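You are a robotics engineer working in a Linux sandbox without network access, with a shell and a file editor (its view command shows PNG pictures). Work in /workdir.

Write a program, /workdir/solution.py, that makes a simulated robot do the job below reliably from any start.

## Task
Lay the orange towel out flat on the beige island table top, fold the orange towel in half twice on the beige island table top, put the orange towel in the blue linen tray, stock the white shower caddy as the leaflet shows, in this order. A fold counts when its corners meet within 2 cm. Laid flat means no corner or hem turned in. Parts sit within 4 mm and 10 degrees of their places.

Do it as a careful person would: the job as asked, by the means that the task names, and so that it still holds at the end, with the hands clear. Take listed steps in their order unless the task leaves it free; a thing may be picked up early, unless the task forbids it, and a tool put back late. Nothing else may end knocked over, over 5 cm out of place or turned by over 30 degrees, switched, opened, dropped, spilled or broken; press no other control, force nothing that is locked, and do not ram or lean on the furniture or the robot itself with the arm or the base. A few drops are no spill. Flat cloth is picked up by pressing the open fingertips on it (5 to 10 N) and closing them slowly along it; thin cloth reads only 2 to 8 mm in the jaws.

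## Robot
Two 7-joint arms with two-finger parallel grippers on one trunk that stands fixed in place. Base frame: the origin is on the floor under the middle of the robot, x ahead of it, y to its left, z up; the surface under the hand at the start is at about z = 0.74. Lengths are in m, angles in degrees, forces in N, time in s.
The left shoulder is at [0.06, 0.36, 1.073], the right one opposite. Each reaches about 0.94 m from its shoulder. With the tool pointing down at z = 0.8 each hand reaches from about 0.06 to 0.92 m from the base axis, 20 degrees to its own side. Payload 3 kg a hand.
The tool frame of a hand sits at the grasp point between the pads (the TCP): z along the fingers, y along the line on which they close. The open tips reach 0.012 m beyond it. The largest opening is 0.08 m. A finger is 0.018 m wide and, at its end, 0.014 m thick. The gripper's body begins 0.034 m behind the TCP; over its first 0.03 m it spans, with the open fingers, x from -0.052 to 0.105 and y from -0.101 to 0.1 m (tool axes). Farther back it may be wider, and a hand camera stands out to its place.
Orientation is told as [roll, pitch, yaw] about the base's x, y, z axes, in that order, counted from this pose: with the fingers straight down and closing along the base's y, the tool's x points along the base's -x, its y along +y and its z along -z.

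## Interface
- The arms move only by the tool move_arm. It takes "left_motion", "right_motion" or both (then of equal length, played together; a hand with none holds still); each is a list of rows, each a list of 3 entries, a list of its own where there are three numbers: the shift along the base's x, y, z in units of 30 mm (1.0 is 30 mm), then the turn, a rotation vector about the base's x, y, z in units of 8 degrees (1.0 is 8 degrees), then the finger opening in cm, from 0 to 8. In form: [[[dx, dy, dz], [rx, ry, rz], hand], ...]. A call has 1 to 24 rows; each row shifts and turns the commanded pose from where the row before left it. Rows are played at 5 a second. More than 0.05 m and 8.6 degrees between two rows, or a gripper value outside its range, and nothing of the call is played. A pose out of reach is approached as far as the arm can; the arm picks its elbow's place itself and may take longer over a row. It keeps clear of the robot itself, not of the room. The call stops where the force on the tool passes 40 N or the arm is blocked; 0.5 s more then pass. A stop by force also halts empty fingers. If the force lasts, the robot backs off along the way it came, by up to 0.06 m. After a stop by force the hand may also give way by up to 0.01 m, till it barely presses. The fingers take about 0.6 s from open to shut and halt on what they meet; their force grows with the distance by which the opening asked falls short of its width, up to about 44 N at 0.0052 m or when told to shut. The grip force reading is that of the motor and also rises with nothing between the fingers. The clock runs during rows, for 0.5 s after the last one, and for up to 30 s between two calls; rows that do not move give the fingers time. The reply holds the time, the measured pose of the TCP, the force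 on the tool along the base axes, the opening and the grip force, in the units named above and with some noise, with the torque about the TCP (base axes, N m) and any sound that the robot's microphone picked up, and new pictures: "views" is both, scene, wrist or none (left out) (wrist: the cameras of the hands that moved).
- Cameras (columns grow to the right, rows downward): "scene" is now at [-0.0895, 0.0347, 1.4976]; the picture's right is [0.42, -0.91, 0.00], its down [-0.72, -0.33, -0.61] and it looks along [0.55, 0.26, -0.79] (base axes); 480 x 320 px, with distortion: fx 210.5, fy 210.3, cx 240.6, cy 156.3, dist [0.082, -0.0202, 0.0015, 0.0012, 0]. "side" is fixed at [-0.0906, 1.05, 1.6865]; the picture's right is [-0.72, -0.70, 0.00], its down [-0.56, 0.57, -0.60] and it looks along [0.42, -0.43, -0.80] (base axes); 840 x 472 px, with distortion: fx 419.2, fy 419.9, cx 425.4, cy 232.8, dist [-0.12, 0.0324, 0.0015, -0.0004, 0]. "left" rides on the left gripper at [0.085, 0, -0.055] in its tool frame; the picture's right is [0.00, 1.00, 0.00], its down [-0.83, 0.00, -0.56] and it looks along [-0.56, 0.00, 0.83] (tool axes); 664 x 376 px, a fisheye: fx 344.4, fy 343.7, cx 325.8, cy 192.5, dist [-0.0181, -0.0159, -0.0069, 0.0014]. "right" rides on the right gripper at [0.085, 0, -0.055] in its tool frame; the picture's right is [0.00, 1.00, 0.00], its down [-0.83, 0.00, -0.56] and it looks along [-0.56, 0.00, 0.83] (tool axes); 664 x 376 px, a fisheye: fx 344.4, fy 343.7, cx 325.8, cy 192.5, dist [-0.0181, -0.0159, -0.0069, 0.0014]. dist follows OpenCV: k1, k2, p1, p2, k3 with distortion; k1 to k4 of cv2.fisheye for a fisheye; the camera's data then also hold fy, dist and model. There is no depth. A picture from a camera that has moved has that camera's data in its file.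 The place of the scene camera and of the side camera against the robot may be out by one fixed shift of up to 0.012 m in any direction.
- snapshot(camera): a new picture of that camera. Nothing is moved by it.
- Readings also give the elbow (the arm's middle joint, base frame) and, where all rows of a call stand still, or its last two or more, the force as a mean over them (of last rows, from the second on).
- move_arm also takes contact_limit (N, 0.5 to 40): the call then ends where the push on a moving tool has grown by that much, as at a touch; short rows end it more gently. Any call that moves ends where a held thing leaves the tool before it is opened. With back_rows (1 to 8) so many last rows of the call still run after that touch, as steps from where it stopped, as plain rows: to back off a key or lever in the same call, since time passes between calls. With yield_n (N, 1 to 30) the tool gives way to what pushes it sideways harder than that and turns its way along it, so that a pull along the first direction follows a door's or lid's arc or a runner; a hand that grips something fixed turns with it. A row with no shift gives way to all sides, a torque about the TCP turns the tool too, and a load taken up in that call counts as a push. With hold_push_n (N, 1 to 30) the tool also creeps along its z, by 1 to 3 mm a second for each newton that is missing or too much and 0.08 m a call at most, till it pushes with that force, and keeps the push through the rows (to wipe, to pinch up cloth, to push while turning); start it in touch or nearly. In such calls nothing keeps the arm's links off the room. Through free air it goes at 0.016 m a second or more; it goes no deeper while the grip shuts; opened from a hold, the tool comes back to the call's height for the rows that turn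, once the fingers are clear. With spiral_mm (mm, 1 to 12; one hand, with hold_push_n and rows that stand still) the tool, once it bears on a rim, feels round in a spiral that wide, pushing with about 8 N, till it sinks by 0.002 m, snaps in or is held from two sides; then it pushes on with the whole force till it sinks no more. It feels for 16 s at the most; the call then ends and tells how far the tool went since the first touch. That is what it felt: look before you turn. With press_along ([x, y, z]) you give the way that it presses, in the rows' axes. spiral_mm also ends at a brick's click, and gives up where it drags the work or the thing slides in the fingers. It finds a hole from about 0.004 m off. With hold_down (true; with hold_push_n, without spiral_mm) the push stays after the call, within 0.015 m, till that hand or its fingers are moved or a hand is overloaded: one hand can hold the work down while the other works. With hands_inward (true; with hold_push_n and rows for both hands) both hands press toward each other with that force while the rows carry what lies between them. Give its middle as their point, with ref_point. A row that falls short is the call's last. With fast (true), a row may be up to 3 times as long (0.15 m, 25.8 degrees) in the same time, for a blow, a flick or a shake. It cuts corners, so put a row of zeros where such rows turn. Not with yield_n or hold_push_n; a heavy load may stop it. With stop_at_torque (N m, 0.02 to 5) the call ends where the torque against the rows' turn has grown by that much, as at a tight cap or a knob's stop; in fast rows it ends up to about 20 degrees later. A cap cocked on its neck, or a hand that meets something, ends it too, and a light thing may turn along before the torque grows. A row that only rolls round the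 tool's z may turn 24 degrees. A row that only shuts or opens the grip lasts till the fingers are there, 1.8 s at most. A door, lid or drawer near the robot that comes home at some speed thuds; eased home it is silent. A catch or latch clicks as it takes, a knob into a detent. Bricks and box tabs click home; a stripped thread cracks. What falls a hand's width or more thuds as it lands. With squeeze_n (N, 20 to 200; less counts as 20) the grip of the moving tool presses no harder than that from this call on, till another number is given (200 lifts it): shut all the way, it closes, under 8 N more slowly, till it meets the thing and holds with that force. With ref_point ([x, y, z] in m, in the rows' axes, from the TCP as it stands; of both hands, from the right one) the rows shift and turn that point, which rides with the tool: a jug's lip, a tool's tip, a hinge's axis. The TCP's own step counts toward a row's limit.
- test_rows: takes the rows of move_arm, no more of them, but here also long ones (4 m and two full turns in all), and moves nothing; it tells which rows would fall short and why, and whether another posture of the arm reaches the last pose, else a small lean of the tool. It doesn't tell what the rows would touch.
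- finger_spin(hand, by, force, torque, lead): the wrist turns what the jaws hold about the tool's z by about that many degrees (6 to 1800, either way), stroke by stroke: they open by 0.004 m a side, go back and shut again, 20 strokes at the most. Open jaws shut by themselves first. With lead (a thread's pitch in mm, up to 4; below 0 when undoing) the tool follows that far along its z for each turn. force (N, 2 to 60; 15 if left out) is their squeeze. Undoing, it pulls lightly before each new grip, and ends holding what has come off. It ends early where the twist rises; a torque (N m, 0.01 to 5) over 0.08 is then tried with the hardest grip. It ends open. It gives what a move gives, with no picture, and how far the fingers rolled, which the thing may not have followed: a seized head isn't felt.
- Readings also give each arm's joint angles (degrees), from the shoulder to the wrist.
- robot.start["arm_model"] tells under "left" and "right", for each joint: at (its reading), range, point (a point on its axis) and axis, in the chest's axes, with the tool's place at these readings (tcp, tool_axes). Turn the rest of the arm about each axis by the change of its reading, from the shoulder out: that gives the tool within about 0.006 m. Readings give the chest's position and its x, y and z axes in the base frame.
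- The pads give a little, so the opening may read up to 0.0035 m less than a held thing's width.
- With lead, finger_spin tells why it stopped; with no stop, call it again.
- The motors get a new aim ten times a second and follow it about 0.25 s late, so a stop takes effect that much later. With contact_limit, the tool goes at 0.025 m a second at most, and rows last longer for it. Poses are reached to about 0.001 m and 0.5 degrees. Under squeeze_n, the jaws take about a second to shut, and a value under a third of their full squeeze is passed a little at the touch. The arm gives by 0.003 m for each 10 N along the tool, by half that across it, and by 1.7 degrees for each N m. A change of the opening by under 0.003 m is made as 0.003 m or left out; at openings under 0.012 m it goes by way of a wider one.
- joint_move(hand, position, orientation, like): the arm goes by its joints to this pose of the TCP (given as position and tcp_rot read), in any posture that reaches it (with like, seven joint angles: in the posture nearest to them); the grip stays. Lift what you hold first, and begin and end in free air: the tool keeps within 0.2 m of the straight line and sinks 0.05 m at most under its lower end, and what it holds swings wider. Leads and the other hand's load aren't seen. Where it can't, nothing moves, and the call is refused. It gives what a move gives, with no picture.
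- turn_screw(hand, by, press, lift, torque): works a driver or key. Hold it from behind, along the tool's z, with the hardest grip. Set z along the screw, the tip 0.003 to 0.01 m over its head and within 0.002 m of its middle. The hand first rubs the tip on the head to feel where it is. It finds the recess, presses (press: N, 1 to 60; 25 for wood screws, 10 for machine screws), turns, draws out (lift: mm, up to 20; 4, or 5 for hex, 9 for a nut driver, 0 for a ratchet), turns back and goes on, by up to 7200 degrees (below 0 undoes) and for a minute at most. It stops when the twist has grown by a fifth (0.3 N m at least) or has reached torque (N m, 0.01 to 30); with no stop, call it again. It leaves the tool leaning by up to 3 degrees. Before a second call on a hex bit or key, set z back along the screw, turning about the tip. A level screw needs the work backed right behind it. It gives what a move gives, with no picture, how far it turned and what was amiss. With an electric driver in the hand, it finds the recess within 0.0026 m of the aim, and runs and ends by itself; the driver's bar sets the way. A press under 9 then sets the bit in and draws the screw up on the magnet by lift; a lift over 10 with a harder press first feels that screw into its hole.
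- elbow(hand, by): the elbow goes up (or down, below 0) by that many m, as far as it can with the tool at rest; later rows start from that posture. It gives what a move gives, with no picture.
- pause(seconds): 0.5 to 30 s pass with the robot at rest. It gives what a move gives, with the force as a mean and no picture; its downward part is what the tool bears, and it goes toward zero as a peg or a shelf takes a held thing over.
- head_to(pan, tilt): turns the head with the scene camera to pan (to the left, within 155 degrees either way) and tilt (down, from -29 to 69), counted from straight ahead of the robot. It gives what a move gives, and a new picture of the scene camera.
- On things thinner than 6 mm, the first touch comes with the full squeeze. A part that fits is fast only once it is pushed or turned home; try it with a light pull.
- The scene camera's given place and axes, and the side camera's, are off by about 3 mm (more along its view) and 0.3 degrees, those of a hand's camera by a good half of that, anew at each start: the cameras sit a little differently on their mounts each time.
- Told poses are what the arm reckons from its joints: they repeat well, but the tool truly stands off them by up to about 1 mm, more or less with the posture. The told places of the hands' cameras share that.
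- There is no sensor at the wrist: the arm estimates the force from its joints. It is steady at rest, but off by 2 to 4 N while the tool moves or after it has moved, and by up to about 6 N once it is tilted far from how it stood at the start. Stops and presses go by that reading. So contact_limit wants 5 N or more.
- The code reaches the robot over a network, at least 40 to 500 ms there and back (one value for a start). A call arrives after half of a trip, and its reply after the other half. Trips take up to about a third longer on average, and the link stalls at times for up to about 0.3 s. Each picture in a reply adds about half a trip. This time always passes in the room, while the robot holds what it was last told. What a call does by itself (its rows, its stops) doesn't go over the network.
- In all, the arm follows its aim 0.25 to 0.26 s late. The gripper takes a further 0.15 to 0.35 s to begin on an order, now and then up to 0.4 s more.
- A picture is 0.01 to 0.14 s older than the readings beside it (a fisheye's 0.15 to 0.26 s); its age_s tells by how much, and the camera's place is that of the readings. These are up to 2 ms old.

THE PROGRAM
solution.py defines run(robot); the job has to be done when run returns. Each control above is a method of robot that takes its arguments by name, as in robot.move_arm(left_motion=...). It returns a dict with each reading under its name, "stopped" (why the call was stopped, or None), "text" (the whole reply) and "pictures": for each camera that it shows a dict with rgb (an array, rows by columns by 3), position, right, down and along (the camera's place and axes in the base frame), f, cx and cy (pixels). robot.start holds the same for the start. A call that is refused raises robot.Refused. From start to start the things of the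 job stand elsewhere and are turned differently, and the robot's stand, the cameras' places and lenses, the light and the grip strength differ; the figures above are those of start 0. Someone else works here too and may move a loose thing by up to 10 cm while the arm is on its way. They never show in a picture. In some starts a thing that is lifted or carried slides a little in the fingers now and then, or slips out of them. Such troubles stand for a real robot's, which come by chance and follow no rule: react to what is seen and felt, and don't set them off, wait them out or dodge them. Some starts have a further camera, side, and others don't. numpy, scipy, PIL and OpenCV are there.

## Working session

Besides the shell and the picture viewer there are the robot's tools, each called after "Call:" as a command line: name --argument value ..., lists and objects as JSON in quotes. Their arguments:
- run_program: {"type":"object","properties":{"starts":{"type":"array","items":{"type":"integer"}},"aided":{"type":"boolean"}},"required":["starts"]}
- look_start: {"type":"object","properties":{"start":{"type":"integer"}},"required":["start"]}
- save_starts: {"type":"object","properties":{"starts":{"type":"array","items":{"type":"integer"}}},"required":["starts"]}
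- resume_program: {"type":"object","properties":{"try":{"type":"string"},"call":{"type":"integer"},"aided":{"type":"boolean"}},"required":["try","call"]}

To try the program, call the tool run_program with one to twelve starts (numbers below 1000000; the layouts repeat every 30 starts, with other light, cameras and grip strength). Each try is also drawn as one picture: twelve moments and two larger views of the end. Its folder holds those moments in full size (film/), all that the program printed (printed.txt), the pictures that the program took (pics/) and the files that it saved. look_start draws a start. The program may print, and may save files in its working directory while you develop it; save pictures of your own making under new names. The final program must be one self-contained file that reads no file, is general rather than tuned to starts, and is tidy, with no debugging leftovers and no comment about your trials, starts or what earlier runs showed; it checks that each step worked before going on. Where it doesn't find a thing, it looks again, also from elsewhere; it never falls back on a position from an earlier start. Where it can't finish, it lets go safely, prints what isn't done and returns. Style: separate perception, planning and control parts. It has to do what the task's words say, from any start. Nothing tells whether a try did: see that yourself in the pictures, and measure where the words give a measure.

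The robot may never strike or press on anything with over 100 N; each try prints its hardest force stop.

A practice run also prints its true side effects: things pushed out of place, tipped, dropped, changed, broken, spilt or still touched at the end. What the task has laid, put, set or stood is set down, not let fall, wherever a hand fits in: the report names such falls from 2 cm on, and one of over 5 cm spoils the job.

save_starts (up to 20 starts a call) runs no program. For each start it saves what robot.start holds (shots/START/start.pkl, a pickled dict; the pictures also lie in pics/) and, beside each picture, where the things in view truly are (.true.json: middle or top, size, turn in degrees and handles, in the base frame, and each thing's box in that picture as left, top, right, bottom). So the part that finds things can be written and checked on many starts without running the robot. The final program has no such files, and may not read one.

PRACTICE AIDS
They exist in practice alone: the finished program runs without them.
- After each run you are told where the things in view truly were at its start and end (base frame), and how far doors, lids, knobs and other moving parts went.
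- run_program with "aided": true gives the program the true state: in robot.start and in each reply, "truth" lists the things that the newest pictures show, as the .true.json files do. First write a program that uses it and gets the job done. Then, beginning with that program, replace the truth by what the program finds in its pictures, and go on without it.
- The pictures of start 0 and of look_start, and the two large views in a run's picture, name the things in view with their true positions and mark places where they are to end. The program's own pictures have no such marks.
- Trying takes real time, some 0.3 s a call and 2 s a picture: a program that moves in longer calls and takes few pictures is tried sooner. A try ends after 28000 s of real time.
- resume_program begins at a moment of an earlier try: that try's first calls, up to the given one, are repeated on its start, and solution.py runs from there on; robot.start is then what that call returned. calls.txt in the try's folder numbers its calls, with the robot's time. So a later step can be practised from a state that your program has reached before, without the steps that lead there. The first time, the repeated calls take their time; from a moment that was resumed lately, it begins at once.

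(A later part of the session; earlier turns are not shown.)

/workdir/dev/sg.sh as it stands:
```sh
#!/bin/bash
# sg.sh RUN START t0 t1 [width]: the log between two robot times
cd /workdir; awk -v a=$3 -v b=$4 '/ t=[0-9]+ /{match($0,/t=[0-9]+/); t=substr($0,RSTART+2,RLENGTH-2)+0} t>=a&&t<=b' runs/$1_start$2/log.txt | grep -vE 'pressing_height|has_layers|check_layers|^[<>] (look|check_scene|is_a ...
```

View /workdir/tmp/a.png

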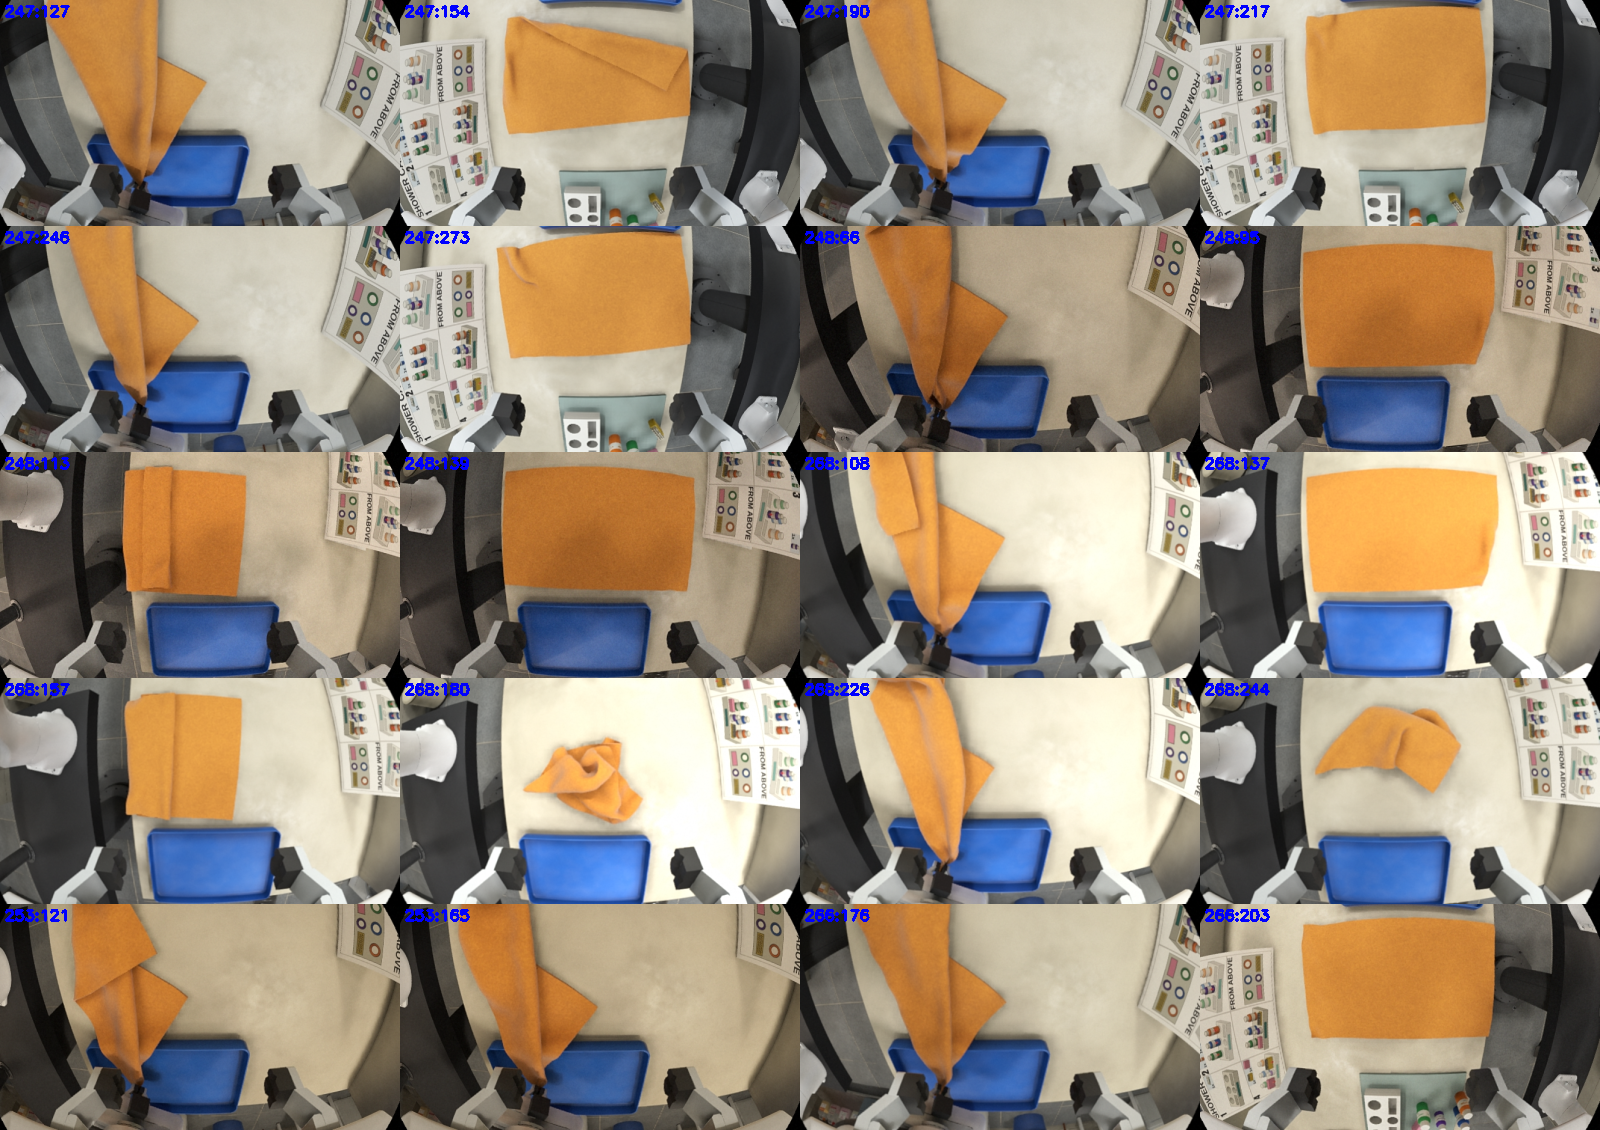

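```bash
cd /workdir; grep -E '^  (147|154|161|210|217|266|273|280) snap' -A3 runs/072_start247/log.txt | grep -vE '^--|< look' | sed 's/, /,/g' | cut -c1-260; dev/sg.sh 072 247 625 672 230; echo; dev/sg.sh 072 268 318 328; dev/sg.sh 072 268 440 459; dev/sg.sh 072 266 150 165
```

```text
  147 snap right look [[0.434,-0.02,0.757],[0.431,0.042,0.681],[0.824,0.094,0.745],[0.789,-0.195,0.743]] 0.71 0.772
RECT Rect(mid=[ 0.628 -0.048] yaw=-2.4 size=[390.009 232.43 ] ext=[423.057 297.102] gaps=[24.436  4.741  0.934 24.569] bulge=32.9 whole=True)
CORNERS [([0.431,0.049],-45,4),([0.822,-0.198],141,10),([0.824,0.091],-131,11),([0.404,-0.109],20,47)]
  154 snap right look [[0.507,-0.016,0.755],[0.432,0.048,0.743],[0.905,0.098,0.743],[0.847,-0.188,0.743]] 0.76 0.773
RECT Rect(mid=[ 0.674 -0.043] yaw=2.3 size=[452.685 231.107] ext=[479.227 295.725] gaps=[47.013 11.809 11.92  14.868] bulge=49.9 whole=True)
CORNERS [([0.884,-0.199],131,3),([0.433,0.044],-40,4),([0.904,0.095],-129,5),([0.454,-0.119],45,35)]
  161 snap right look [[0.52,-0.013,0.755],[0.445,0.051,0.743],[0.918,0.098,0.743],[0.857,-0.187,0.743]] 0.76 0.773
RECT Rect(mid=[ 0.687 -0.041] yaw=2.1 size=[452.43  231.255] ext=[476.44  296.072] gaps=[47.044 12.93  12.071 15.256] bulge=50.2 whole=True)
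CORNERS [([0.895,-0.198],132,2),([0.447,0.048],-39,3),([0.918,0.097],-128,13),([0.467,-0.116],44,35)]
  210 snap right look [[0.428,-0.24,0.743],[0.422,0.04,0.677],[0.828,0.077,0.75],[0.759,-0.204,0.743]] 0.8 0.782
RECT Rect(mid=[ 0.613 -0.062] yaw=0.2 size=[372.478 282.538] ext=[409.438 319.102] gaps=[ 7.43   5.087  0.802 22.438] bulge=35.1 whole=True)
CORNERS [([0.429,-0.237],59,11),([0.43,0.056],-41,15),([0.795,-0.201],141,30),([0.827,0.079],-148,63)]
  217 snap right look [[0.473,-0.221,0.743],[0.444,0.069,0.743],[0.868,0.096,0.743],[0.837,-0.19,0.743]] 0.9 0.764
RECT Rect(mid=[ 0.673 -0.063] yaw=3.1 size=[435.905 289.52 ] ext=[447.28 299.04] gaps=[10.056 11.887  4.544  3.346] bulge=9.6 whole=True)
CORNERS [([0.475,-0.22],49,2),([0.446,0.065],-40,8),([0.885,-0.199],128,15),([0.886,0.097],-128,19)]
  266 snap right look [[0.412,-0.215,0.723],[0.418,0.076,0.682],[0.829,0.085,0.745],[0.799,-0.193,0.751]] 0.8 0.782
RECT Rect(mid=[ 0.62  -0.047] yaw=-0.4 size=[383.122 273.79 ] ext=[401.78  304.038] gaps=[1.849 4.837 3.462 9.862] bulge=27.4 whole=True)
CORNERS [([0.429,0.08],-43,6),([0.827,0.085],-137,30),([0.428,-0.208],47,32),([0.803,-0.186],108,114)]
  273 snap right look [[0.469,-0.222,0.743],[0.427,0.055,0.743],[0.897,0.094,0.743],[0.916,-0.194,0.746]] 0.95 0.764
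RECT Rect(mid=[ 0.676 -0.063] yaw=5.7 size=[461.194 288.352] ext=[472.938 300.273] gaps=[12.782  4.442 12.464  2.638] bulge=13.2 whole=True)
CORNERS [([0.429,0.052],-37,3),([0.47,-0.22],46,12),([0.896,0.091],-132,13),([0.916,-0.191],138,26)]
  280 snap right look [[0.474,-0.222,0.743],[0.433,0.057,0.743],[0.905,0.102,0.743],[0.935,-0.187,0.746]] 0.97 0.756
RECT Rect(mid=[ 0.685 -0.062] yaw=6.0 size=[468.547 288.16 ] ext=[477.022 296.57 ] gaps=[12.145  1.905  7.781  2.336] bulge=9.4 whole=True)
CORNERS [([0.904,0.097],-129,10),([0.476,-0.221],46,15),([0.435,0.053],-36,16),([0.934,-0.185],142,23)]
  296 t=626 m {'hold_push_n': 7} l: [0.6432,-0.0579,0.7603] [0.0,0.0,-90.2] F[-1.4,-1.6,5.1] o=0.0801 
  297 t=629 m {'hold_push_n': 7} l: [0.6724,-0.0297,0.7595] [-0.3,-0.2,6.3] F[-1.3,-2.4,5.9] o=0.0798 
  298 t=630 m  l: [0.6713,-0.0292,0.8347] [-0.2,-0.1,6.4] F[0.3,-3.0,-0.3] o=0.0801 
> measure [ 0.672 -0.029  0.   ] [0.2950,0.2370] layers=2 
  299 t=634 m  l: [0.5723,0.281,1.0206] [-0.1,0.1,-45.2] F[-0.2,-2.8,-0.2] o=0.0801 
  300 t=637 m  l: [0.5723,0.2814,1.0197] [-0.1,0.0,-45.1] F[-0.2,-2.4,0.7] o=0.0801 r: [0.6723,0.0137,1.0443] [0.1,19.9,89.7] F[-0.3,2.6,-0.7] o=0.0795 
  301 snap right look [[0.815,-0.123,0.743],[0.531,-0.137,0.748],[0.504,-0.13,0.743],[0.796,-0.158,0.743]] 0.52 0.759
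CORNERS [([0.805,0.097],-133,5),([0.518,0.099],-46,9),([0.795,-0.155],132,15),([0.51,-0.131],36,16),([0.817,-0.109],156,88)]
< measure Rect(mid=[ 0.664 -0.029] yaw=-1.5 size=[297.588 241.244] ext=[308.021 254.631] gaps=[13.655 12.683  9.961  2.297] bulge=12.8 whole=True)
< turn_quarter Rect(mid=[ 0.664 -0.029] yaw=-1.5 size=[297.588 241.244] ext=[308.021 254.631] gaps=[13.655 12.683  9.961  2.297] bulge=12.8 whole=True)
> fold Rect(mid=[ 0.664 -0.029] yaw=-1.5 size=[297.588 241.244] ext=[308.021 254.631] gaps=[13.655 12.683  9.961  2.297] bulge=12.8 whole=True) layers=2 aside=-0.0150 
> pinch {left: P([0.6669,0.0634,0.76] z=[-0.0,-0.05,-1.0] x=88.5),right: P([0.6621,-0.1218,0.76] z=[0.0,0.05,-1.0] x=-91.5)} 2 
  302 t=641 m  l: [0.6666,0.0638,0.822] [0.3,-2.8,-91.3] F[0.0,-1.8,0.4] o=0.051 r: [0.6615,-0.1227,0.8225] [-0.3,-2.9,88.6] F[1.7,2.0,0.3] o=0.0504 
  303 t=642 m  l: [0.667,0.0638,0.7882] [-0.3,-3.3,-91.2] F[-0.4,-1.5,0.7] o=0.051 r: [0.6623,-0.1217,0.7873] [0.2,-3.2,88.6] F[0.6,1.2,0.9] o=0.0504 
  304 t=645 m {'contact_limit': 12} l: [0.6668,0.0626,0.7632] [0.2,-2.8,-91.8] F[-0.2,-3.2,1.2] o=0.051 r: [0.6622,-0.1218,0.7634] [0.1,-3.2,88.6] F[1.2,2.4,0.6] o=0.0504 
  305 t=648 m {'hold_push_n': 18} l: [0.6686,0.06,0.7586] [0.8,-3.3,-91.8] F[-2.3,-2.9,18.7] o=0.0078 r: [0.6634,-0.1194,0.7587] [-0.5,-2.9,88.4] F[-1.3,2.5,16.8] o=0.0075 
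  306 t=651 m {'hold_push_n': 18} l: [0.67,0.061,0.7585] [0.7,-3.1,-91.8] F[0.1,-2.7,17.9] o=0.0489 r: [0.6653,-0.1207,0.7585] [-0.5,-3.2,88.6] F[2.0,0.3,16.9] o=0.0483 
  307 t=652 m  l: [0.6637,0.0647,0.7766] [-0.4,-2.7,-91.2] F[-0.4,-2.3,-0.2] o=0.054 r: [0.6586,-0.1226,0.7771] [0.7,-2.8,88.5] F[0.4,-0.3,0.6] o=0.0543 
  308 t=654 m {'contact_limit': 12} l: [0.6671,0.0636,0.7631] [0.0,-3.2,-91.8] F[-1.0,-3.2,1.4] o=0.054 r: [0.6621,-0.1218,0.7634] [-0.4,-2.8,88.5] F[0.0,1.1,2.0] o=0.0543 
  309 t=657 m {'hold_push_n': 21} l: [0.6693,0.0604,0.7588] [0.4,-3.3,-91.6] F[-2.5,-2.7,21.1] o=0.0075 r: [0.6647,-0.1188,0.7583] [-0.7,-3.1,88.8] F[-1.6,0.5,21.3] o=0.0069 
  310 t=659 m {'hold_push_n': 18} l: [0.6698,0.0611,0.7586] [0.5,-3.4,-91.6] F[-1.3,-0.6,20.4] o=0.0513 r: [0.6659,-0.1198,0.7586] [-0.6,-3.0,88.3] F[3.8,0.6,18.2] o=0.0516 
  311 t=661 m  l: [0.6637,0.0652,0.7764] [-0.5,-2.9,-91.6] F[-0.8,-1.9,0.0] o=0.0573 r: [0.6584,-0.1225,0.7767] [0.4,-2.9,88.8] F[1.5,1.6,-0.2] o=0.0576 
  312 t=662 m {'contact_limit': 12} l: [0.6666,0.0632,0.7627] [0.0,-2.8,-91.6] F[-0.6,-2.9,1.8] o=0.0573 r: [0.6623,-0.1218,0.7629] [-0.1,-2.9,88.3] F[2.4,2.2,1.7] o=0.0576 
  313 t=667 m {'hold_push_n': 24} l: [0.6705,0.0604,0.7583] [0.8,-3.3,-91.3] F[-2.5,-3.3,23.0] o=0.009 r: [0.6644,-0.1194,0.7584] [-0.7,-3.4,88.4] F[-1.2,0.0,22.7] o=0.0066 
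  314 t=669 m {'hold_push_n': 18} l: [0.6704,0.0609,0.7583] [0.5,-3.0,-91.5] F[0.3,-3.1,18.2] o=0.0537 r: [0.6658,-0.1203,0.7584] [-0.4,-3.5,88.4] F[3.9,1.5,19.7] o=0.0549 
  315 t=670 m  l: [0.6668,0.0626,0.7961] [0.0,-2.8,-91.4] F[-0.3,-1.4,-1.0] o=0.0567 r: [0.6623,-0.1216,0.7963] [-0.2,-3.2,88.4] F[0.7,1.5,-0.5] o=0.0573 
! pinch: the fingers did not get hold of the cloth
! fold: the fingers did not get hold of the cloth
Beginning again with the towel: the fingers did not get hold of the cloth
> gather 
  316 t=672 m  l: [0.6669,0.062,0.7967] [0.1,-2.8,-91.5] F[-0.3,-1.3,-0.7] o=0.0798 
Traceback (most recent call last):
  File "solution.py",line 1487,in do
    return self.put_in_tray(self.fold(half,layers=2,aside=-0.015))
                            ~~~~~~~~~^^^^^^^^^^^^^^^^^^^^^^^^^^^^^^
  File "solution.py",line 2132,in w
    try: r = _f(self,*a,**k)
             ~~^^^^^^^^^^^^^^^
  File "solution.py",line 1754,in fold
    self.pinch(along_crease(at_height(middle,0.76),gap,yaw=sheet.yaw),layers)
    ~~~~~~~~~~^^^^^^^^^^^^^^^^^^^^^^^^^^^^^^^^^^^^^^^^^^^^^^^^^^^^^^^^^^^^^^^^^^^
  File "solution.py",line 2132,in w
    try: r = _f(self,*a,**k)
             ~~^^^^^^^^^^^^^^^
  File "solution.py",line 1537,in pinch
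    raise Trouble("the fingers did not get hold of the cloth")
<run_path>.Trouble: the fingers did not get hold of the cloth

During handling of the above exception,another exception occurred:

Traceback (most recent call last):
  File "solution.py",line 2149,in run
    try: (globals().get('trial') or _real_run)(spy)
         ~~~~~~~~~~~~~~~~~~~~~~~~~~~~~~~~~~~~~^^^^^
  File "solution.py",line 2082,in run
    step()
    ~~~~^^
  File "solution.py",line 2186,in w
    def w(self): LIMIT[0] = SPY[0].last['time'] + secs; return f(self)
                                                               ~^^^^^^
  File "solution.py",line 2132,in w
    try: r = _f(self,*a,**k)
             ~~^^^^^^^^^^^^^^^
  File "solution.py",line 1490,in do
    self.gather()
    ~~~~~~~~~~~^^
  File "solution.py",line 2132,in w
    try: r = _f(self,*a,**k)
             ~~^^^^^^^^^^^^^^^
  File "solution.py",line 1587,in gather
    arms.unwind(hand,self.table.rest(hand))
    ~~~~~~~~~~~^^^^^^^^^^^^^^^^^^^^^^^^^^^^^
  File "solution.py",line 1417,in unwind
    self.travel({hand: raised(self.pose(hand),max(0.0,height - self.place(hand)[2]))},within=0.1)
    ~~~~~~~~~~~^^^^^^^^^^^^^^^^^^^^^^^^^^^^^^^^^^^^^^^^^^^^^^^^^^^^^^^^^^^^^^^^^^^^^^^^^^^^^^^^^^^^^
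  File "solution.py",line 1413,in travel
    self.move(*stops,goal,**options)
    ~~~~~~~~~^^^^^^^^^^^^^^^^^^^^^^^^^
  File "solution.py",line 2181,in mv
    if SPY[0].last['time'] > LIMIT[0]: raise RuntimeError('enough')
                                       ^^^^^^^^^^^^^^^^^^^^^^^^^^^^
RuntimeError: enough

END 671.8 

  166 t=318 m  l: [0.243,0.4259,1.2697] [-0.3,-0.2,-135.0] F[0.7,0.2,-2.0] o=0.0051 r: [0.243,0.1814,1.2694] [-0.1,0.3,134.8] F[1.0,0.8,0.3] o=0.0027 
  167 t=319 m  l: [0.242,0.426,1.27] [-0.3,-0.2,-135.0] F[0.6,0.1,-1.6] o=0.0051 
  168 t=325 m  l: [0.5821,0.4261,0.811] [0.2,0.1,-135.1] F[-0.8,-0.4,-1.0] o=0.0051 r: [0.5819,0.1813,0.8127] [0.0,-0.2,135.2] F[0.9,-0.4,-0.6] o=0.0027 
  169 t=327 m  l: [0.6522,0.4258,0.7593] [0.1,0.0,-135.1] F[-2.0,0.6,-0.5] o=0.0051 r: [0.652,0.1809,0.7609] [-8.1,0.1,135.2] F[0.5,-0.2,1.3] o=0.0 
! draw_over_edge: the right hand lost what it held
Laying the towel flat,once more: the right hand lost what it held
> gather 
  170 t=328 m  r: [0.652,0.1816,0.7627] [-8.1,-0.1,135.1] F[1.8,2.2,4.3] o=0.0794 
  224 t=442 m  l: [0.5508,0.2897,1.0003] [0.1,3.2,-90.2] F[-1.0,-0.7,-0.8] o=0.0796 
  225 t=444 m  l: [0.5513,0.289,1.0004] [0.0,3.1,-90.1] F[-0.9,-0.8,-0.6] o=0.0796 
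  226 snap left take_short_hem [[0.407,0.008,0.806],[0.547,0.232,0.749],[0.359,0.485,0.743],[0.426,0.43,0.743]] 0.35 0.806
> pinch_corner left C([0.544 0.231] -169 7) 
> pinch {left: P([0.5109,0.2246,0.755] z=[0.0,0.0,-1.0] x=10.5)} 
  228 t=448 m  l: [0.5108,0.2246,0.8182] [-0.1,0.0,-169.3] F[-1.3,-0.2,-0.6] o=0.0545 
  229 t=449 m  l: [0.5105,0.2243,0.7831] [0.2,-0.1,-169.4] F[-1.0,0.5,-1.3] o=0.0545 
  230 t=450 m {'contact_limit': 12} l: [0.5113,0.2244,0.7596] [-0.1,0.2,-169.7] F[-0.2,-0.7,3.4] o=0.0543 
  231 t=457 m {'hold_push_n': 8} l: [0.5117,0.2251,0.7581] [-0.1,0.5,-169.7] F[0.0,0.3,7.9] o=0.0067 
  232 t=458 m  l: [0.5092,0.2317,0.8247] [0.1,0.2,-161.4] F[0.3,0.2,-1.8] o=0.0 r: [0.4427,0.0359,0.8641] [0.2,0.2,67.8] F[0.5,-0.7,-1.5] o=0.0055 STOP 4 (left hand): the held thing left the
! take_short_hem: the left hand lost what it held
Laying the towel flat,once more: the left hand lost what it held
> gather 
  99 t=152 m  r: [0.4883,-0.0068,0.818] [0.1,0.0,-0.8] F[-0.6,-0.2,0.3] o=0.0551 
  100 t=153 m  r: [0.4897,-0.0079,0.7831] [0.1,0.0,-1.2] F[-1.8,1.0,0.2] o=0.0551 
  101 t=155 m {'contact_limit': 12} r: [0.4888,-0.0077,0.7581] [0.0,0.1,-0.7] F[-1.9,-0.3,0.4] o=0.0551 
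  102 t=161 m {'hold_push_n': 8} r: [0.4902,-0.0065,0.756] [0.1,-0.1,-0.9] F[-2.3,-0.6,7.8] o=0.0065 
< take_lowest_corner 0.4827
  103 t=162 m  l: [0.5951,0.1815,1.083] [-0.3,0.1,-89.7] F[1.0,-0.1,1.6] o=0.0034 r: [0.4893,-0.0075,0.8705] [0.0,0.1,-1.0] F[-0.4,0.1,-0.6] o=0.0058 
< take_diagonal 0.4827
> take_short_hem 0.4827 
  104 t=164 m  l: [0.6763,0.1198,1.1329] [2.1,-0.9,-90.0] F[-0.6,0.7,0.7] o=0.0034 r: [0.6328,-0.179,0.9648] [0.2,-0.1,52.9] F[-1.5,-1.1,-0.3] o=0.0 STOP 8 (right hand): the held thing left 
! take_short_hem: the right hand lost what it held
Laying the towel flat,once more: the right hand lost what it held
> gather 
```

```bash
cd /workdir; wc -l src/*.py; cat src/e_towel.py
```

```text
   250 src/a_head.py
   619 src/b_see.py
   196 src/c_plan.py
   245 src/c_stock.py
   160 src/d_arms.py
   356 src/e_towel.py
   240 src/f_caddy.py
    19 src/g_run.py
    87 src/z_dev.py
  2172 total
class TowelWork:
    """Laying the towel flat, folding it and putting it in the tray."""

    LAYER = 0.004
    SIDE, HEAD = -0.025, -6
    PINCHES = {1: (0.055, 8), 2: (0.051, 18)}  # by layers: the opening and the push in N

    def __init__(self, arms, table):
        self.arms, self.table, self.spot = arms, table, table.spot

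    def do(self):
        """Lay the towel flat, fold it twice and put it in the tray; where a step fails, begin again."""
        for _ in range(4):
            sheet = self.lay_flat()
            try:
                half = self.turn_quarter(self.fold(sheet, layers=1, aside=0.0))
                return self.put_in_tray(self.fold(half, layers=2, aside=-0.015))
            except Trouble as trouble:
                print(f"Beginning again with the towel: {trouble}")
                self.gather()
        raise Trouble("the towel could not be folded and put in the tray")

    # ---- Small skills --------------------------------------------------------------------------------

    def look(self, near, distance=0.48, z=TABLE_Z + 0.004):
        """The towel's outline from above, by the hand that gets the steeper view."""
        arms = self.arms
        for hand in INWARD:
            if arms.is_wound(hand):
                arms.unwind(hand, self.table.rest(hand))
        for _ in range(3):
            poses = {hand: viewpoint(hand, at_height(near, z), 90 * side, distance) for hand, side in INWARD.items()}
            handicap = {LEFT: float(near[1] < self.table.lane - 0.12), RIGHT: 0.1}
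            hand = min(poses, key=lambda either: INWARD[either] * poses[either][1][1, 2] + handicap[either])
            if norm((arms.place(OTHER[hand]) - poses[hand][0])[:2]) < 0.25:
                arms.travel({OTHER[hand]: self.table.rest(OTHER[hand])}, grip=OPEN, within=0.1)
            arms.travel({hand: poses[hand], OTHER[hand]: self.table.rest(OTHER[hand])}, grip=OPEN, within=0.1)
            outline = Outline(arms.look(hand), "orange", z)
            if not outline.hidden.any() or norm((outline.middle - near)[:2]) < 0.04:
                break
            near = outline.middle
        return outline

    def find(self):
        """The towel's outline, wherever on the table it lies."""
        for near in (self.spot(0.24, 0.02, 0), self.table.tray.middle, self.spot(0.2, 0.3, 0), self.spot(0.5, -0.1, 0)):
            try:
                return self.look(near)
            except Trouble as trouble:
                print(f"Looking for the towel elsewhere: {trouble}")
        raise Trouble("the towel is not to be seen")

    def pinch(self, poses, layers=1):
        """Press the open fingertips on the cloth and close them along it, till they hold all its layers."""
        arms, hands, (opening, push) = self.arms, list(poses), self.PINCHES[layers]
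        poses = {hand: (at_height(place, self.pressing_height(layers)), rotation) for hand, (place, rotation) in poses.items()}
        arms.travel({hand: raised(pose, 0.06) for hand, pose in poses.items()}, height=0.88, grip=opening, within=0.012)
        for attempt in range(3):
            arms.move({hand: raised(pose, 0.025) for hand, pose in poses.items()}, grip=opening, within=0.015)
            arms.move(poses, contact_limit=12)
            jolted = arms.fingers(hands, [opening] * (2 + layers) + [SHUT] * 2, hold_push_n=push + 3 * attempt)
            if not jolted and self.has_layers(hands, layers, 0.0004 + 0.0008 * (layers == 1)):
                return
            arms.fingers(hands, [SHUT, opening, opening], hold_push_n=push)
            opening += 0.003
        arms.move({hand: raised(arms.pose(hand), 0.05) for hand in hands})
        raise Trouble("the fingers did not get hold of the cloth")

    def pressing_height(self, layers):
        return TABLE_Z + 0.0135 + layers * 0.0046

    def has_layers(self, hands, layers, slack):
        """Whether the hands hold cloth, the right one all layers; under the left one a crease joins them."""
        return all(self.arms.opening(hand) > (layers if hand == RIGHT else 1) * self.LAYER - max(slack, 0.0012 * (hand == LEFT))
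                   for hand in hands)

    def check_layers(self, hands, layers):
        if not self.has_layers(hands, layers, 0.0018):
            raise Trouble("a layer of the towel slipped out of the fingers")

    def pinch_corner(self, hand, corner):
        """Pinch a corner, turned from its bisector as far as it takes to keep clear of the other hand."""
        for change in (0, 20, -20, 40, -40):
            grasp = corner_grasp(hand, corner, change)
            if self.arms.reaches(hand, [raised(grasp, height) for height in (0.16, 0.13, 0.1, 0.07, 0.04, 0.01)]):
                return self.pinch({hand: grasp})
        raise Trouble(f"the {hand} hand cannot get at the corner")

    def release(self, hands, openings=(0.04,)):
        self.arms.fingers(hands, openings)
        self.arms.move({hand: raised(self.arms.pose(hand), 0.08) for hand in hands}, within=0.05)

    def stretch(self, goal):
        """Move the hands apart till the cloth between them is taut; returns their distance."""
        self.arms.move(goal, contact_limit=5, within=0.05)
        return norm(self.arms.place(LEFT) - self.arms.place(RIGHT))

    def slide(self, start, end, yaw, turn_by=0.0, layers=1):
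        """Press the open fingertips on the cloth and take it along over the table."""
        arms = self.arms
        start, end = (at_height(place, self.pressing_height(layers)) for place in (start, end))
        hand = min(INWARD, key=lambda either: strain(either, (end, tool())) + 0.01 * (either == RIGHT))
        yaw = min(yaw, yaw - 180, yaw + 180, key=lambda either: abs(either + turn_by / 2 - middle_yaw(hand, end)))
        first = (start, tool(yaw) if turn_by else pressing(hand, end, yaw, 0)[1])
        arms.travel({hand: raised(first, 0.06), OTHER[hand]: self.table.rest(OTHER[hand])}, height=0.88, grip=OPEN)
        arms.follow(hand, raised(first, 0.012), first)
        arms.fingers([hand], [OPEN] * 3, hold_push_n=7)
        arms.follow(hand, (at_height(end, arms.place(hand)[2]), turn(turn_by * Z) @ first[1]), step=0.01, hold_push_n=7)
        arms.follow(hand, raised(arms.pose(hand), 0.08), within=0.05)

    def gather(self):
        """Lay whatever cloth the hands hold down in the lane, and let go."""
        arms = self.arms
        hands = [hand for hand in INWARD if arms.holds(hand)]
        for hand in set(INWARD) - set(hands):
            arms.fingers([hand], [OPEN])
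            arms.unwind(hand, self.table.rest(hand))
        if hands:
            def goal(ahead, z):
                middle = self.spot(ahead, 0, z)
                return apart(middle, 0.2) if len(hands) == 2 else {hands[0]: eased(hands[0], middle, 90 * INWARD[hands[0]])}

            arms.move({hand: raised(arms.pose(hand), max(0.0, 1.0 - arms.place(hand)[2])) for hand in hands},
                      goal(0.25, 1.25), goal(0.3, 1.15), goal(0.12, 0.80), within=0.1)
            self.release(hands)

    # ---- Laying it flat ------------------------------------------------------------------------------

    def lay_flat(self):
        """Draw the towel up over the table's edge by a short hem till it lies flat; returns its rectangle.

        A corner that was pinched on the wrong face comes out twisted.  The trailing corners come out
        clean, though, and by way of them the far corners get clean too.
        """
        outline = None
        for _ in range(10):
            try:
                outline = outline or self.find()
                sheet, near_hem = flat_sheet(outline), short_hem(outline, 0, self.table)
                if sheet:
                    return sheet
                if near_hem:
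                    self.take_corners(near_hem, -45)
                    self.lay_toward_robot()
                    outline = self.look(self.spot(0.16, 0, 0))
                far_hem = short_hem(outline, 180, self.table)
                if far_hem:
                    self.take_corners(far_hem, 45)
                else:
                    self.take_short_hem(self.take_diagonal(outline))
                self.draw_over_edge(45 if far_hem else (45, 0))
                outline = self.pull_in()
            except Trouble as trouble:
                print(f"Laying the towel flat, once more: {trouble}")
                self.gather()
                outline = None
        raise Trouble("the towel could not be laid flat")

    def take_diagonal(self, outline):
        """Pick the towel up and pass it from hand to hand by its lowest corner, till they hold a diagonal."""
        arms = self.arms
        holder, corner = first_hold(outline, self.table)
        arms.travel({OTHER[holder]: self.table.rest(OTHER[holder])})
        self.pinch_corner(holder, corner)
        for _ in range(4):
            length = self.take_lowest_corner(holder)
            arms.move({hand: raised(arms.pose(hand), 0.04 if hand == holder else 0.12) for hand in INWARD})
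            if length > 0.48:
                return length
            arms.move(apart(self.spot(0.16, -0.06, 1.15), min(0.3, length - 0.1)), within=0.05)
            arms.fingers([holder], [OPEN])
            arms.follow(holder, raised(arms.pose(holder), 0.05), self.table.rest(holder), within=0.05)
            holder = OTHER[holder]
        raise Trouble("the towel does not come to hang by a corner")

    def take_lowest_corner(self, holder):
        """Trail the hanging towel's end on the table and pinch it; returns how far down it hung."""
        arms, spot, taker, away = self.arms, self.spot, OTHER[holder], -INWARD[holder]
        yaw, aside = -90 * away, -0.015 - 0.095 * away
        arms.follow(holder, raised(arms.pose(holder), 0.06))
        arms.move({holder: eased(holder, spot(0.2, -0.03, max(1.0, arms.place(holder)[2])), lean_and_yaw(holder, arms.pose(holder))[1]),
                   taker: arms.pose(taker)},
                  {holder: eased(holder, spot(0.16, aside, 1.33), yaw), taker: viewpoint(taker, spot(0.16, aside, 0.92), -yaw, 0.42, 75)},
                  within=0.06)
        arms.wait(holder, 4)
        length = hanging_length(arms.look(taker), arms.place(holder))
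        held = spot(0.16, aside + (0.16 + 0.38 * length) * away, TABLE_Z + max(0.12, length - 0.18))
        arms.follow(holder, eased(holder, spot(0.16, aside, TABLE_Z + length + 0.03), yaw), eased(holder, held, yaw), step=0.03)
        view = arms.look_from(taker, viewpoint(taker, spot(0.16, aside + 0.06 * away, TABLE_Z), -yaw, 0.31, 20))
        tails = [corner for corner in Outline(view, "orange", TABLE_Z + 0.005).corners()
                 if (held - corner.tip)[1] * away > 0.08 and self.table.is_free(corner.tip)]
        if not tails:
            raise Trouble("the trailing corner does not show")
        self.pinch_corner(taker, min(tails, key=lambda corner: corner.tip[1] * away + 0.0008 * corner.flaw))
        return length

    def take_short_hem(self, length):
        """Lay the stretched diagonal down so that the free corners spread out, and take the nearer one."""
        arms, spot = self.arms, self.spot

        def diagonal(ahead, z, size, aside=-0.27, yaw=90):
            end = spot(ahead, aside, z)
            return {RIGHT: eased(RIGHT, end, yaw), LEFT: eased(LEFT, end + turn(20 * X) @ Y * size, -90)}

        arms.move(diagonal(0.30, 1.03, length - 0.08, -0.25))
        size = self.stretch(diagonal(0.30, 1.02, length + 0.06, -0.32)) - 0.02
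        if size < 0.45:
            raise Trouble("the hands do not hold the two ends of a diagonal")
        arms.move(diagonal(0.39, 0.97, size), diagonal(0.38, 0.92, size), diagonal(0.28, 0.81, size),
                  diagonal(0.15, 0.80, size, yaw=60), step=0.03, within=0.05)
        held = arms.place(RIGHT)
        arms.follow(LEFT, eased(LEFT, spot(0.12, 0.18, 0.90), -90), eased(LEFT, spot(0.10, 0.15, 0.84), -90))
        self.release([LEFT], [0.06])
        view = arms.look_from(LEFT, viewpoint(LEFT, spot(0.27, -0.05, TABLE_Z), -90, 0.34, 20), grip=OPEN)
        flaps = [corner for corner in Outline(view, "orange", TABLE_Z + 0.004).corners() if self.table.is_free(corner.tip)
                 and corner.tip[0] > held[0] + 0.05 and abs(norm((corner.tip - held)[:2]) - 0.25) < 0.055]
        if not flaps:
            raise Trouble("the corner next to the held one does not show")
        self.pinch_corner(LEFT, flaps[0])
        arms.move({hand: raised(arms.pose(hand), 0.05) for hand in INWARD}, apart(spot(0.22, -0.14, 0.95), 0.22, 25),
                  apart(spot(0.2, -0.09, 1.1), 0.19, 30), within=0.05)

    def take_corners(self, hem, splay):
        arms = self.arms
        self.pinch({hand: corner_grasp(hand, corner) for hand, corner in hem.items()})
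        gap = norm(arms.place(LEFT) - arms.place(RIGHT))
        arms.move({hand: raised(arms.pose(hand), 0.05) for hand in hem}, apart(self.spot(0.18, 0, 1.0), gap - 0.02, splay), within=0.05)

    def hang(self, splay):
        """Let the towel hang from the hem between the hands, and pull that hem taut; returns the hands' distance."""
        self.arms.move(apart(self.spot(0.18, 0, 1.27), 0.19, splay), within=0.05)
        self.arms.wait(LEFT, 3)
        gap = self.stretch(apart(self.spot(0.18, 0, 1.27), 0.32, splay)) - 0.006
        if gap > 0.29:
            raise Trouble("the hands do not hold the two ends of a short hem")
        return gap

    def lay_toward_robot(self):
        """Trail the free hem over the table, so that it lies straight with its corners in reach of both hands."""
        gap = self.hang(-30)
        self.arms.move(apart(self.spot(0.42, 0, 1.23), gap, -30), within=0.1)
        self.arms.move(*(apart(self.spot(ahead, 0, z), gap, -30) for ahead, z in
                         ((0.34, 1.185), (0.12, 1.12), (0.04, 1.0), (0.03, 0.88), (0.06, 0.79))), step=0.03, within=0.05)
        self.release(list(INWARD))

    def draw_over_edge(self, splay):
        """Hang the towel before the table and draw it up over the front edge, which smooths it."""
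        arms, spot, gap = self.arms, self.spot, self.hang(splay)
        arms.move(apart(spot(-0.04, 0, 1.27), gap, splay), step=0.03)
        arms.wait(LEFT, 3)
        farthest = max(ahead for ahead in np.arange(0.2, 0.44, 0.01)
                       if all(pose[1][2, 2] < -0.99 for pose in apart(spot(ahead, 0, 0.765), gap, splay).values()))
        arc = [spot(radius * np.cos(np.radians(angle)), 0, TABLE_Z + radius * np.sin(np.radians(angle)))
               for angle, radius in ((95, 0.32), (70, 0.29), (45, 0.28), (22, 0.28))]
        arms.move(*(apart(middle, gap, splay) for middle in (*arc, spot(farthest - 0.03, 0, 0.78), spot(farthest, 0, 0.76))), step=0.03)
        arms.fingers(list(INWARD), [SHUT] * 2, hold_push_n=4)
        arms.move({hand: (arms.place(hand) - Y * side * 0.004, arms.pose(hand)[1]) for hand, side in INWARD.items()},
                  grip=0.055, step=0.002, hold_push_n=4)
        self.release(list(INWARD), [0.055])

    def pull_in(self):
        """Slide the towel on till none of it hangs over the front edge; returns its outline."""
        edge, lane = self.table.edge, self.table.lane
        reach = max(x for x in np.arange(0.4, 1.0, 0.01) for hand in INWARD
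                    if not strain(hand, (np.array([x, lane, 0.755]), tool(0, -20))))
        for _ in range(4):
            outline = self.look(self.spot(0.24, 0, 0))
            far = np.percentile(outline.points[:, 0], 88)
            if outline.points[:, 0].min() > edge or far > edge + TOWEL_LENGTH + 0.03:
                break
            shift = max(0.012, edge + TOWEL_LENGTH + 0.012 - far)
            x = min(far - 0.05, reach - shift)
            across = outline.points[np.abs(outline.points[:, 0] - x) < 0.02, 1]
            self.slide(np.array([x, (across.min() + across.max()) / 2, 0]), np.array([x + shift, lane, 0]), 0)
        return outline

    # ---- Folding it ----------------------------------------------------------------------------------

    def fold(self, sheet, layers, aside):
        """Pinch up the middle line, let both halves hang before the table and draw them up over its edge."""
        arms, spot, hands = self.arms, self.spot, list(INWARD)
        half, gap = sheet.size[0] / 2, max(0.178, sheet.size[1] - 0.056)
        middle = sheet.middle
        self.pinch(along_crease(at_height(middle, 0.76), gap, yaw=sheet.yaw), layers)
        gap = norm(arms.place(LEFT) - arms.place(RIGHT)) - 0.001
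        top, low, pitch = TABLE_Z + half + 0.04, 0.828, 50

        def crease(ahead, z, angle):
            return along_crease(spot(ahead, aside, z), gap, angle)

        arms.move(along_crease(at_height(middle, 0.85), gap, yaw=sheet.yaw), crease(middle[0] - self.table.edge, top, 0),
                  crease(0.07, top, 30), step=0.03)
        self.check_layers(hands, layers)
        arms.move(crease(-0.03, top, pitch), crease(-0.03, low + 0.01, pitch), step=0.035)
        arms.move(*(crease(ahead, low, pitch) for ahead in np.linspace(0.015, half + 0.02, 4)), step=0.02)
        self.check_layers(hands, layers)
        arms.move(crease(half + 0.06, 0.785, 20), crease(half + 0.085, 0.768 + 0.004 * layers, 10), step=0.03)
        arms.fingers(hands, [0.03])
        ahead = half + (0.125 if layers == 1 else 0.085)
        arms.move(crease(ahead, 0.775 + 0.004 * layers, 10), crease(ahead, 0.86, 10), step=0.02, within=0.05)
        size = (half + 0.0125 * (layers - 1), sheet.size[1] + 0.003)
        return self.measure(spot(half / 2 + 0.085, aside, 0), size, 2 * layers)

    def turn_quarter(self, sheet):
        """Turn the once folded towel so that its hems point to the tray."""
        place = self.spot(0.24, 0.02, 0)
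        self.slide(sheet.middle, place, sheet.yaw - 90, 96 - sheet.yaw, layers=2)
        return self.measure(place, (TOWEL_WIDTH - 0.005, TOWEL_LENGTH / 2 + 0.002), layers=2)

    def measure(self, near, size, layers, slack=0.008):
        return folded_sheet(self.look(near, 0.38, TABLE_Z + self.LAYER * (layers / 2 + 0.5)), np.array(size), slack)

    # ---- Putting it away -----------------------------------------------------------------------------

    def put_in_tray(self, stack):
        """Take the stack by the end at which its corners meet, and trail it into the tray lengthwise."""
        arms, place = self.arms, stack.middle + Y * 0.06
        self.slide(stack.middle, place, 90, layers=4)
        stack = self.measure(place, stack.size, layers=4)
        arms.travel({LEFT: self.table.rest(LEFT)})
        tray = survey_table(arms, [self.table.tray.middle[:2]]).tray
        toe, outward = self.take_end(stack), stack.yaw - 90
        width, way = arms.opening(RIGHT), tray.yaw + self.HEAD

        def in_tray(ahead, z, opening=width):
            return by_toe(at_height(tray.middle + toward(way) * ahead + toward(way + 90) * self.SIDE, z), way, 0, opening)

        arms.follow(RIGHT, *(by_toe(at_height(toe - toward(outward) * back, z), outward, 18, width)
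                             for back, z in ((0, 0.79), (0.02, 0.87), (0.02, 0.95), (0, 1.0))), step=0.025, within=0.05)
        arms.follow(RIGHT, in_tray(-0.13, 1.0), step=0.03)
        arms.wait(RIGHT, 3)
        self.check_layers([RIGHT], 3.5)
        arms.follow(RIGHT, *(in_tray(ahead, z) for ahead, z in ((-0.13, 0.96), (-0.12, 0.935), (-0.06, 0.89), (0.0, 0.83),
                                                               (0.035, 0.79), (0.05, 0.767))), step=0.015)
        openings = np.linspace(0.02, OPEN, 7)
        arms.grip_along(RIGHT, [in_tray(0.05, 0.767, opening) for opening in openings], openings)
        self.release([RIGHT], [OPEN])
        stack = self.measure(tray.middle, stack.size[::-1], layers=6, slack=0.012)
        if Solid(tray.middle, (*TRAY_SIZE / 2, 1), tray.rotation).distance(stack.corners).max() > 0:
            raise Trouble("the towel hangs over the tray's rim")

    def take_end(self, stack):
        """Hold the stack down with one fingertip and sweep its end up against it with the other; returns where."""
        arms, outward = self.arms, stack.yaw - 90
        toe = at_height(stack.middle + stack.rotation @ (self.SIDE, 0.068 - stack.size[1] / 2, 0), TABLE_Z + 0.017)
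        first = by_toe(toe, outward, 10, OPEN)
        arms.travel({RIGHT: raised(first, 0.05)}, height=0.88, grip=OPEN, within=0.012)
        arms.follow(RIGHT, raised(first, 0.015))
        arms.follow(RIGHT, first, contact_limit=12)
        arms.fingers([RIGHT], [OPEN] * 4, hold_push_n=10)
        toe, openings = toe + arms.place(RIGHT) - first[0], np.linspace(OPEN, 0.018, 15)[1:]
        sweep = [by_toe(toe, outward, np.interp(opening, (0.035, OPEN), (18, 10)), opening) for opening in openings]
        if arms.grip_along(RIGHT, sweep + sweep[-1:] * 2, [*openings, SHUT, SHUT], hold_push_n=10):
            arms.fingers([RIGHT], [SHUT] * 2)
        self.check_layers([RIGHT], 3.5)
        return toe
```

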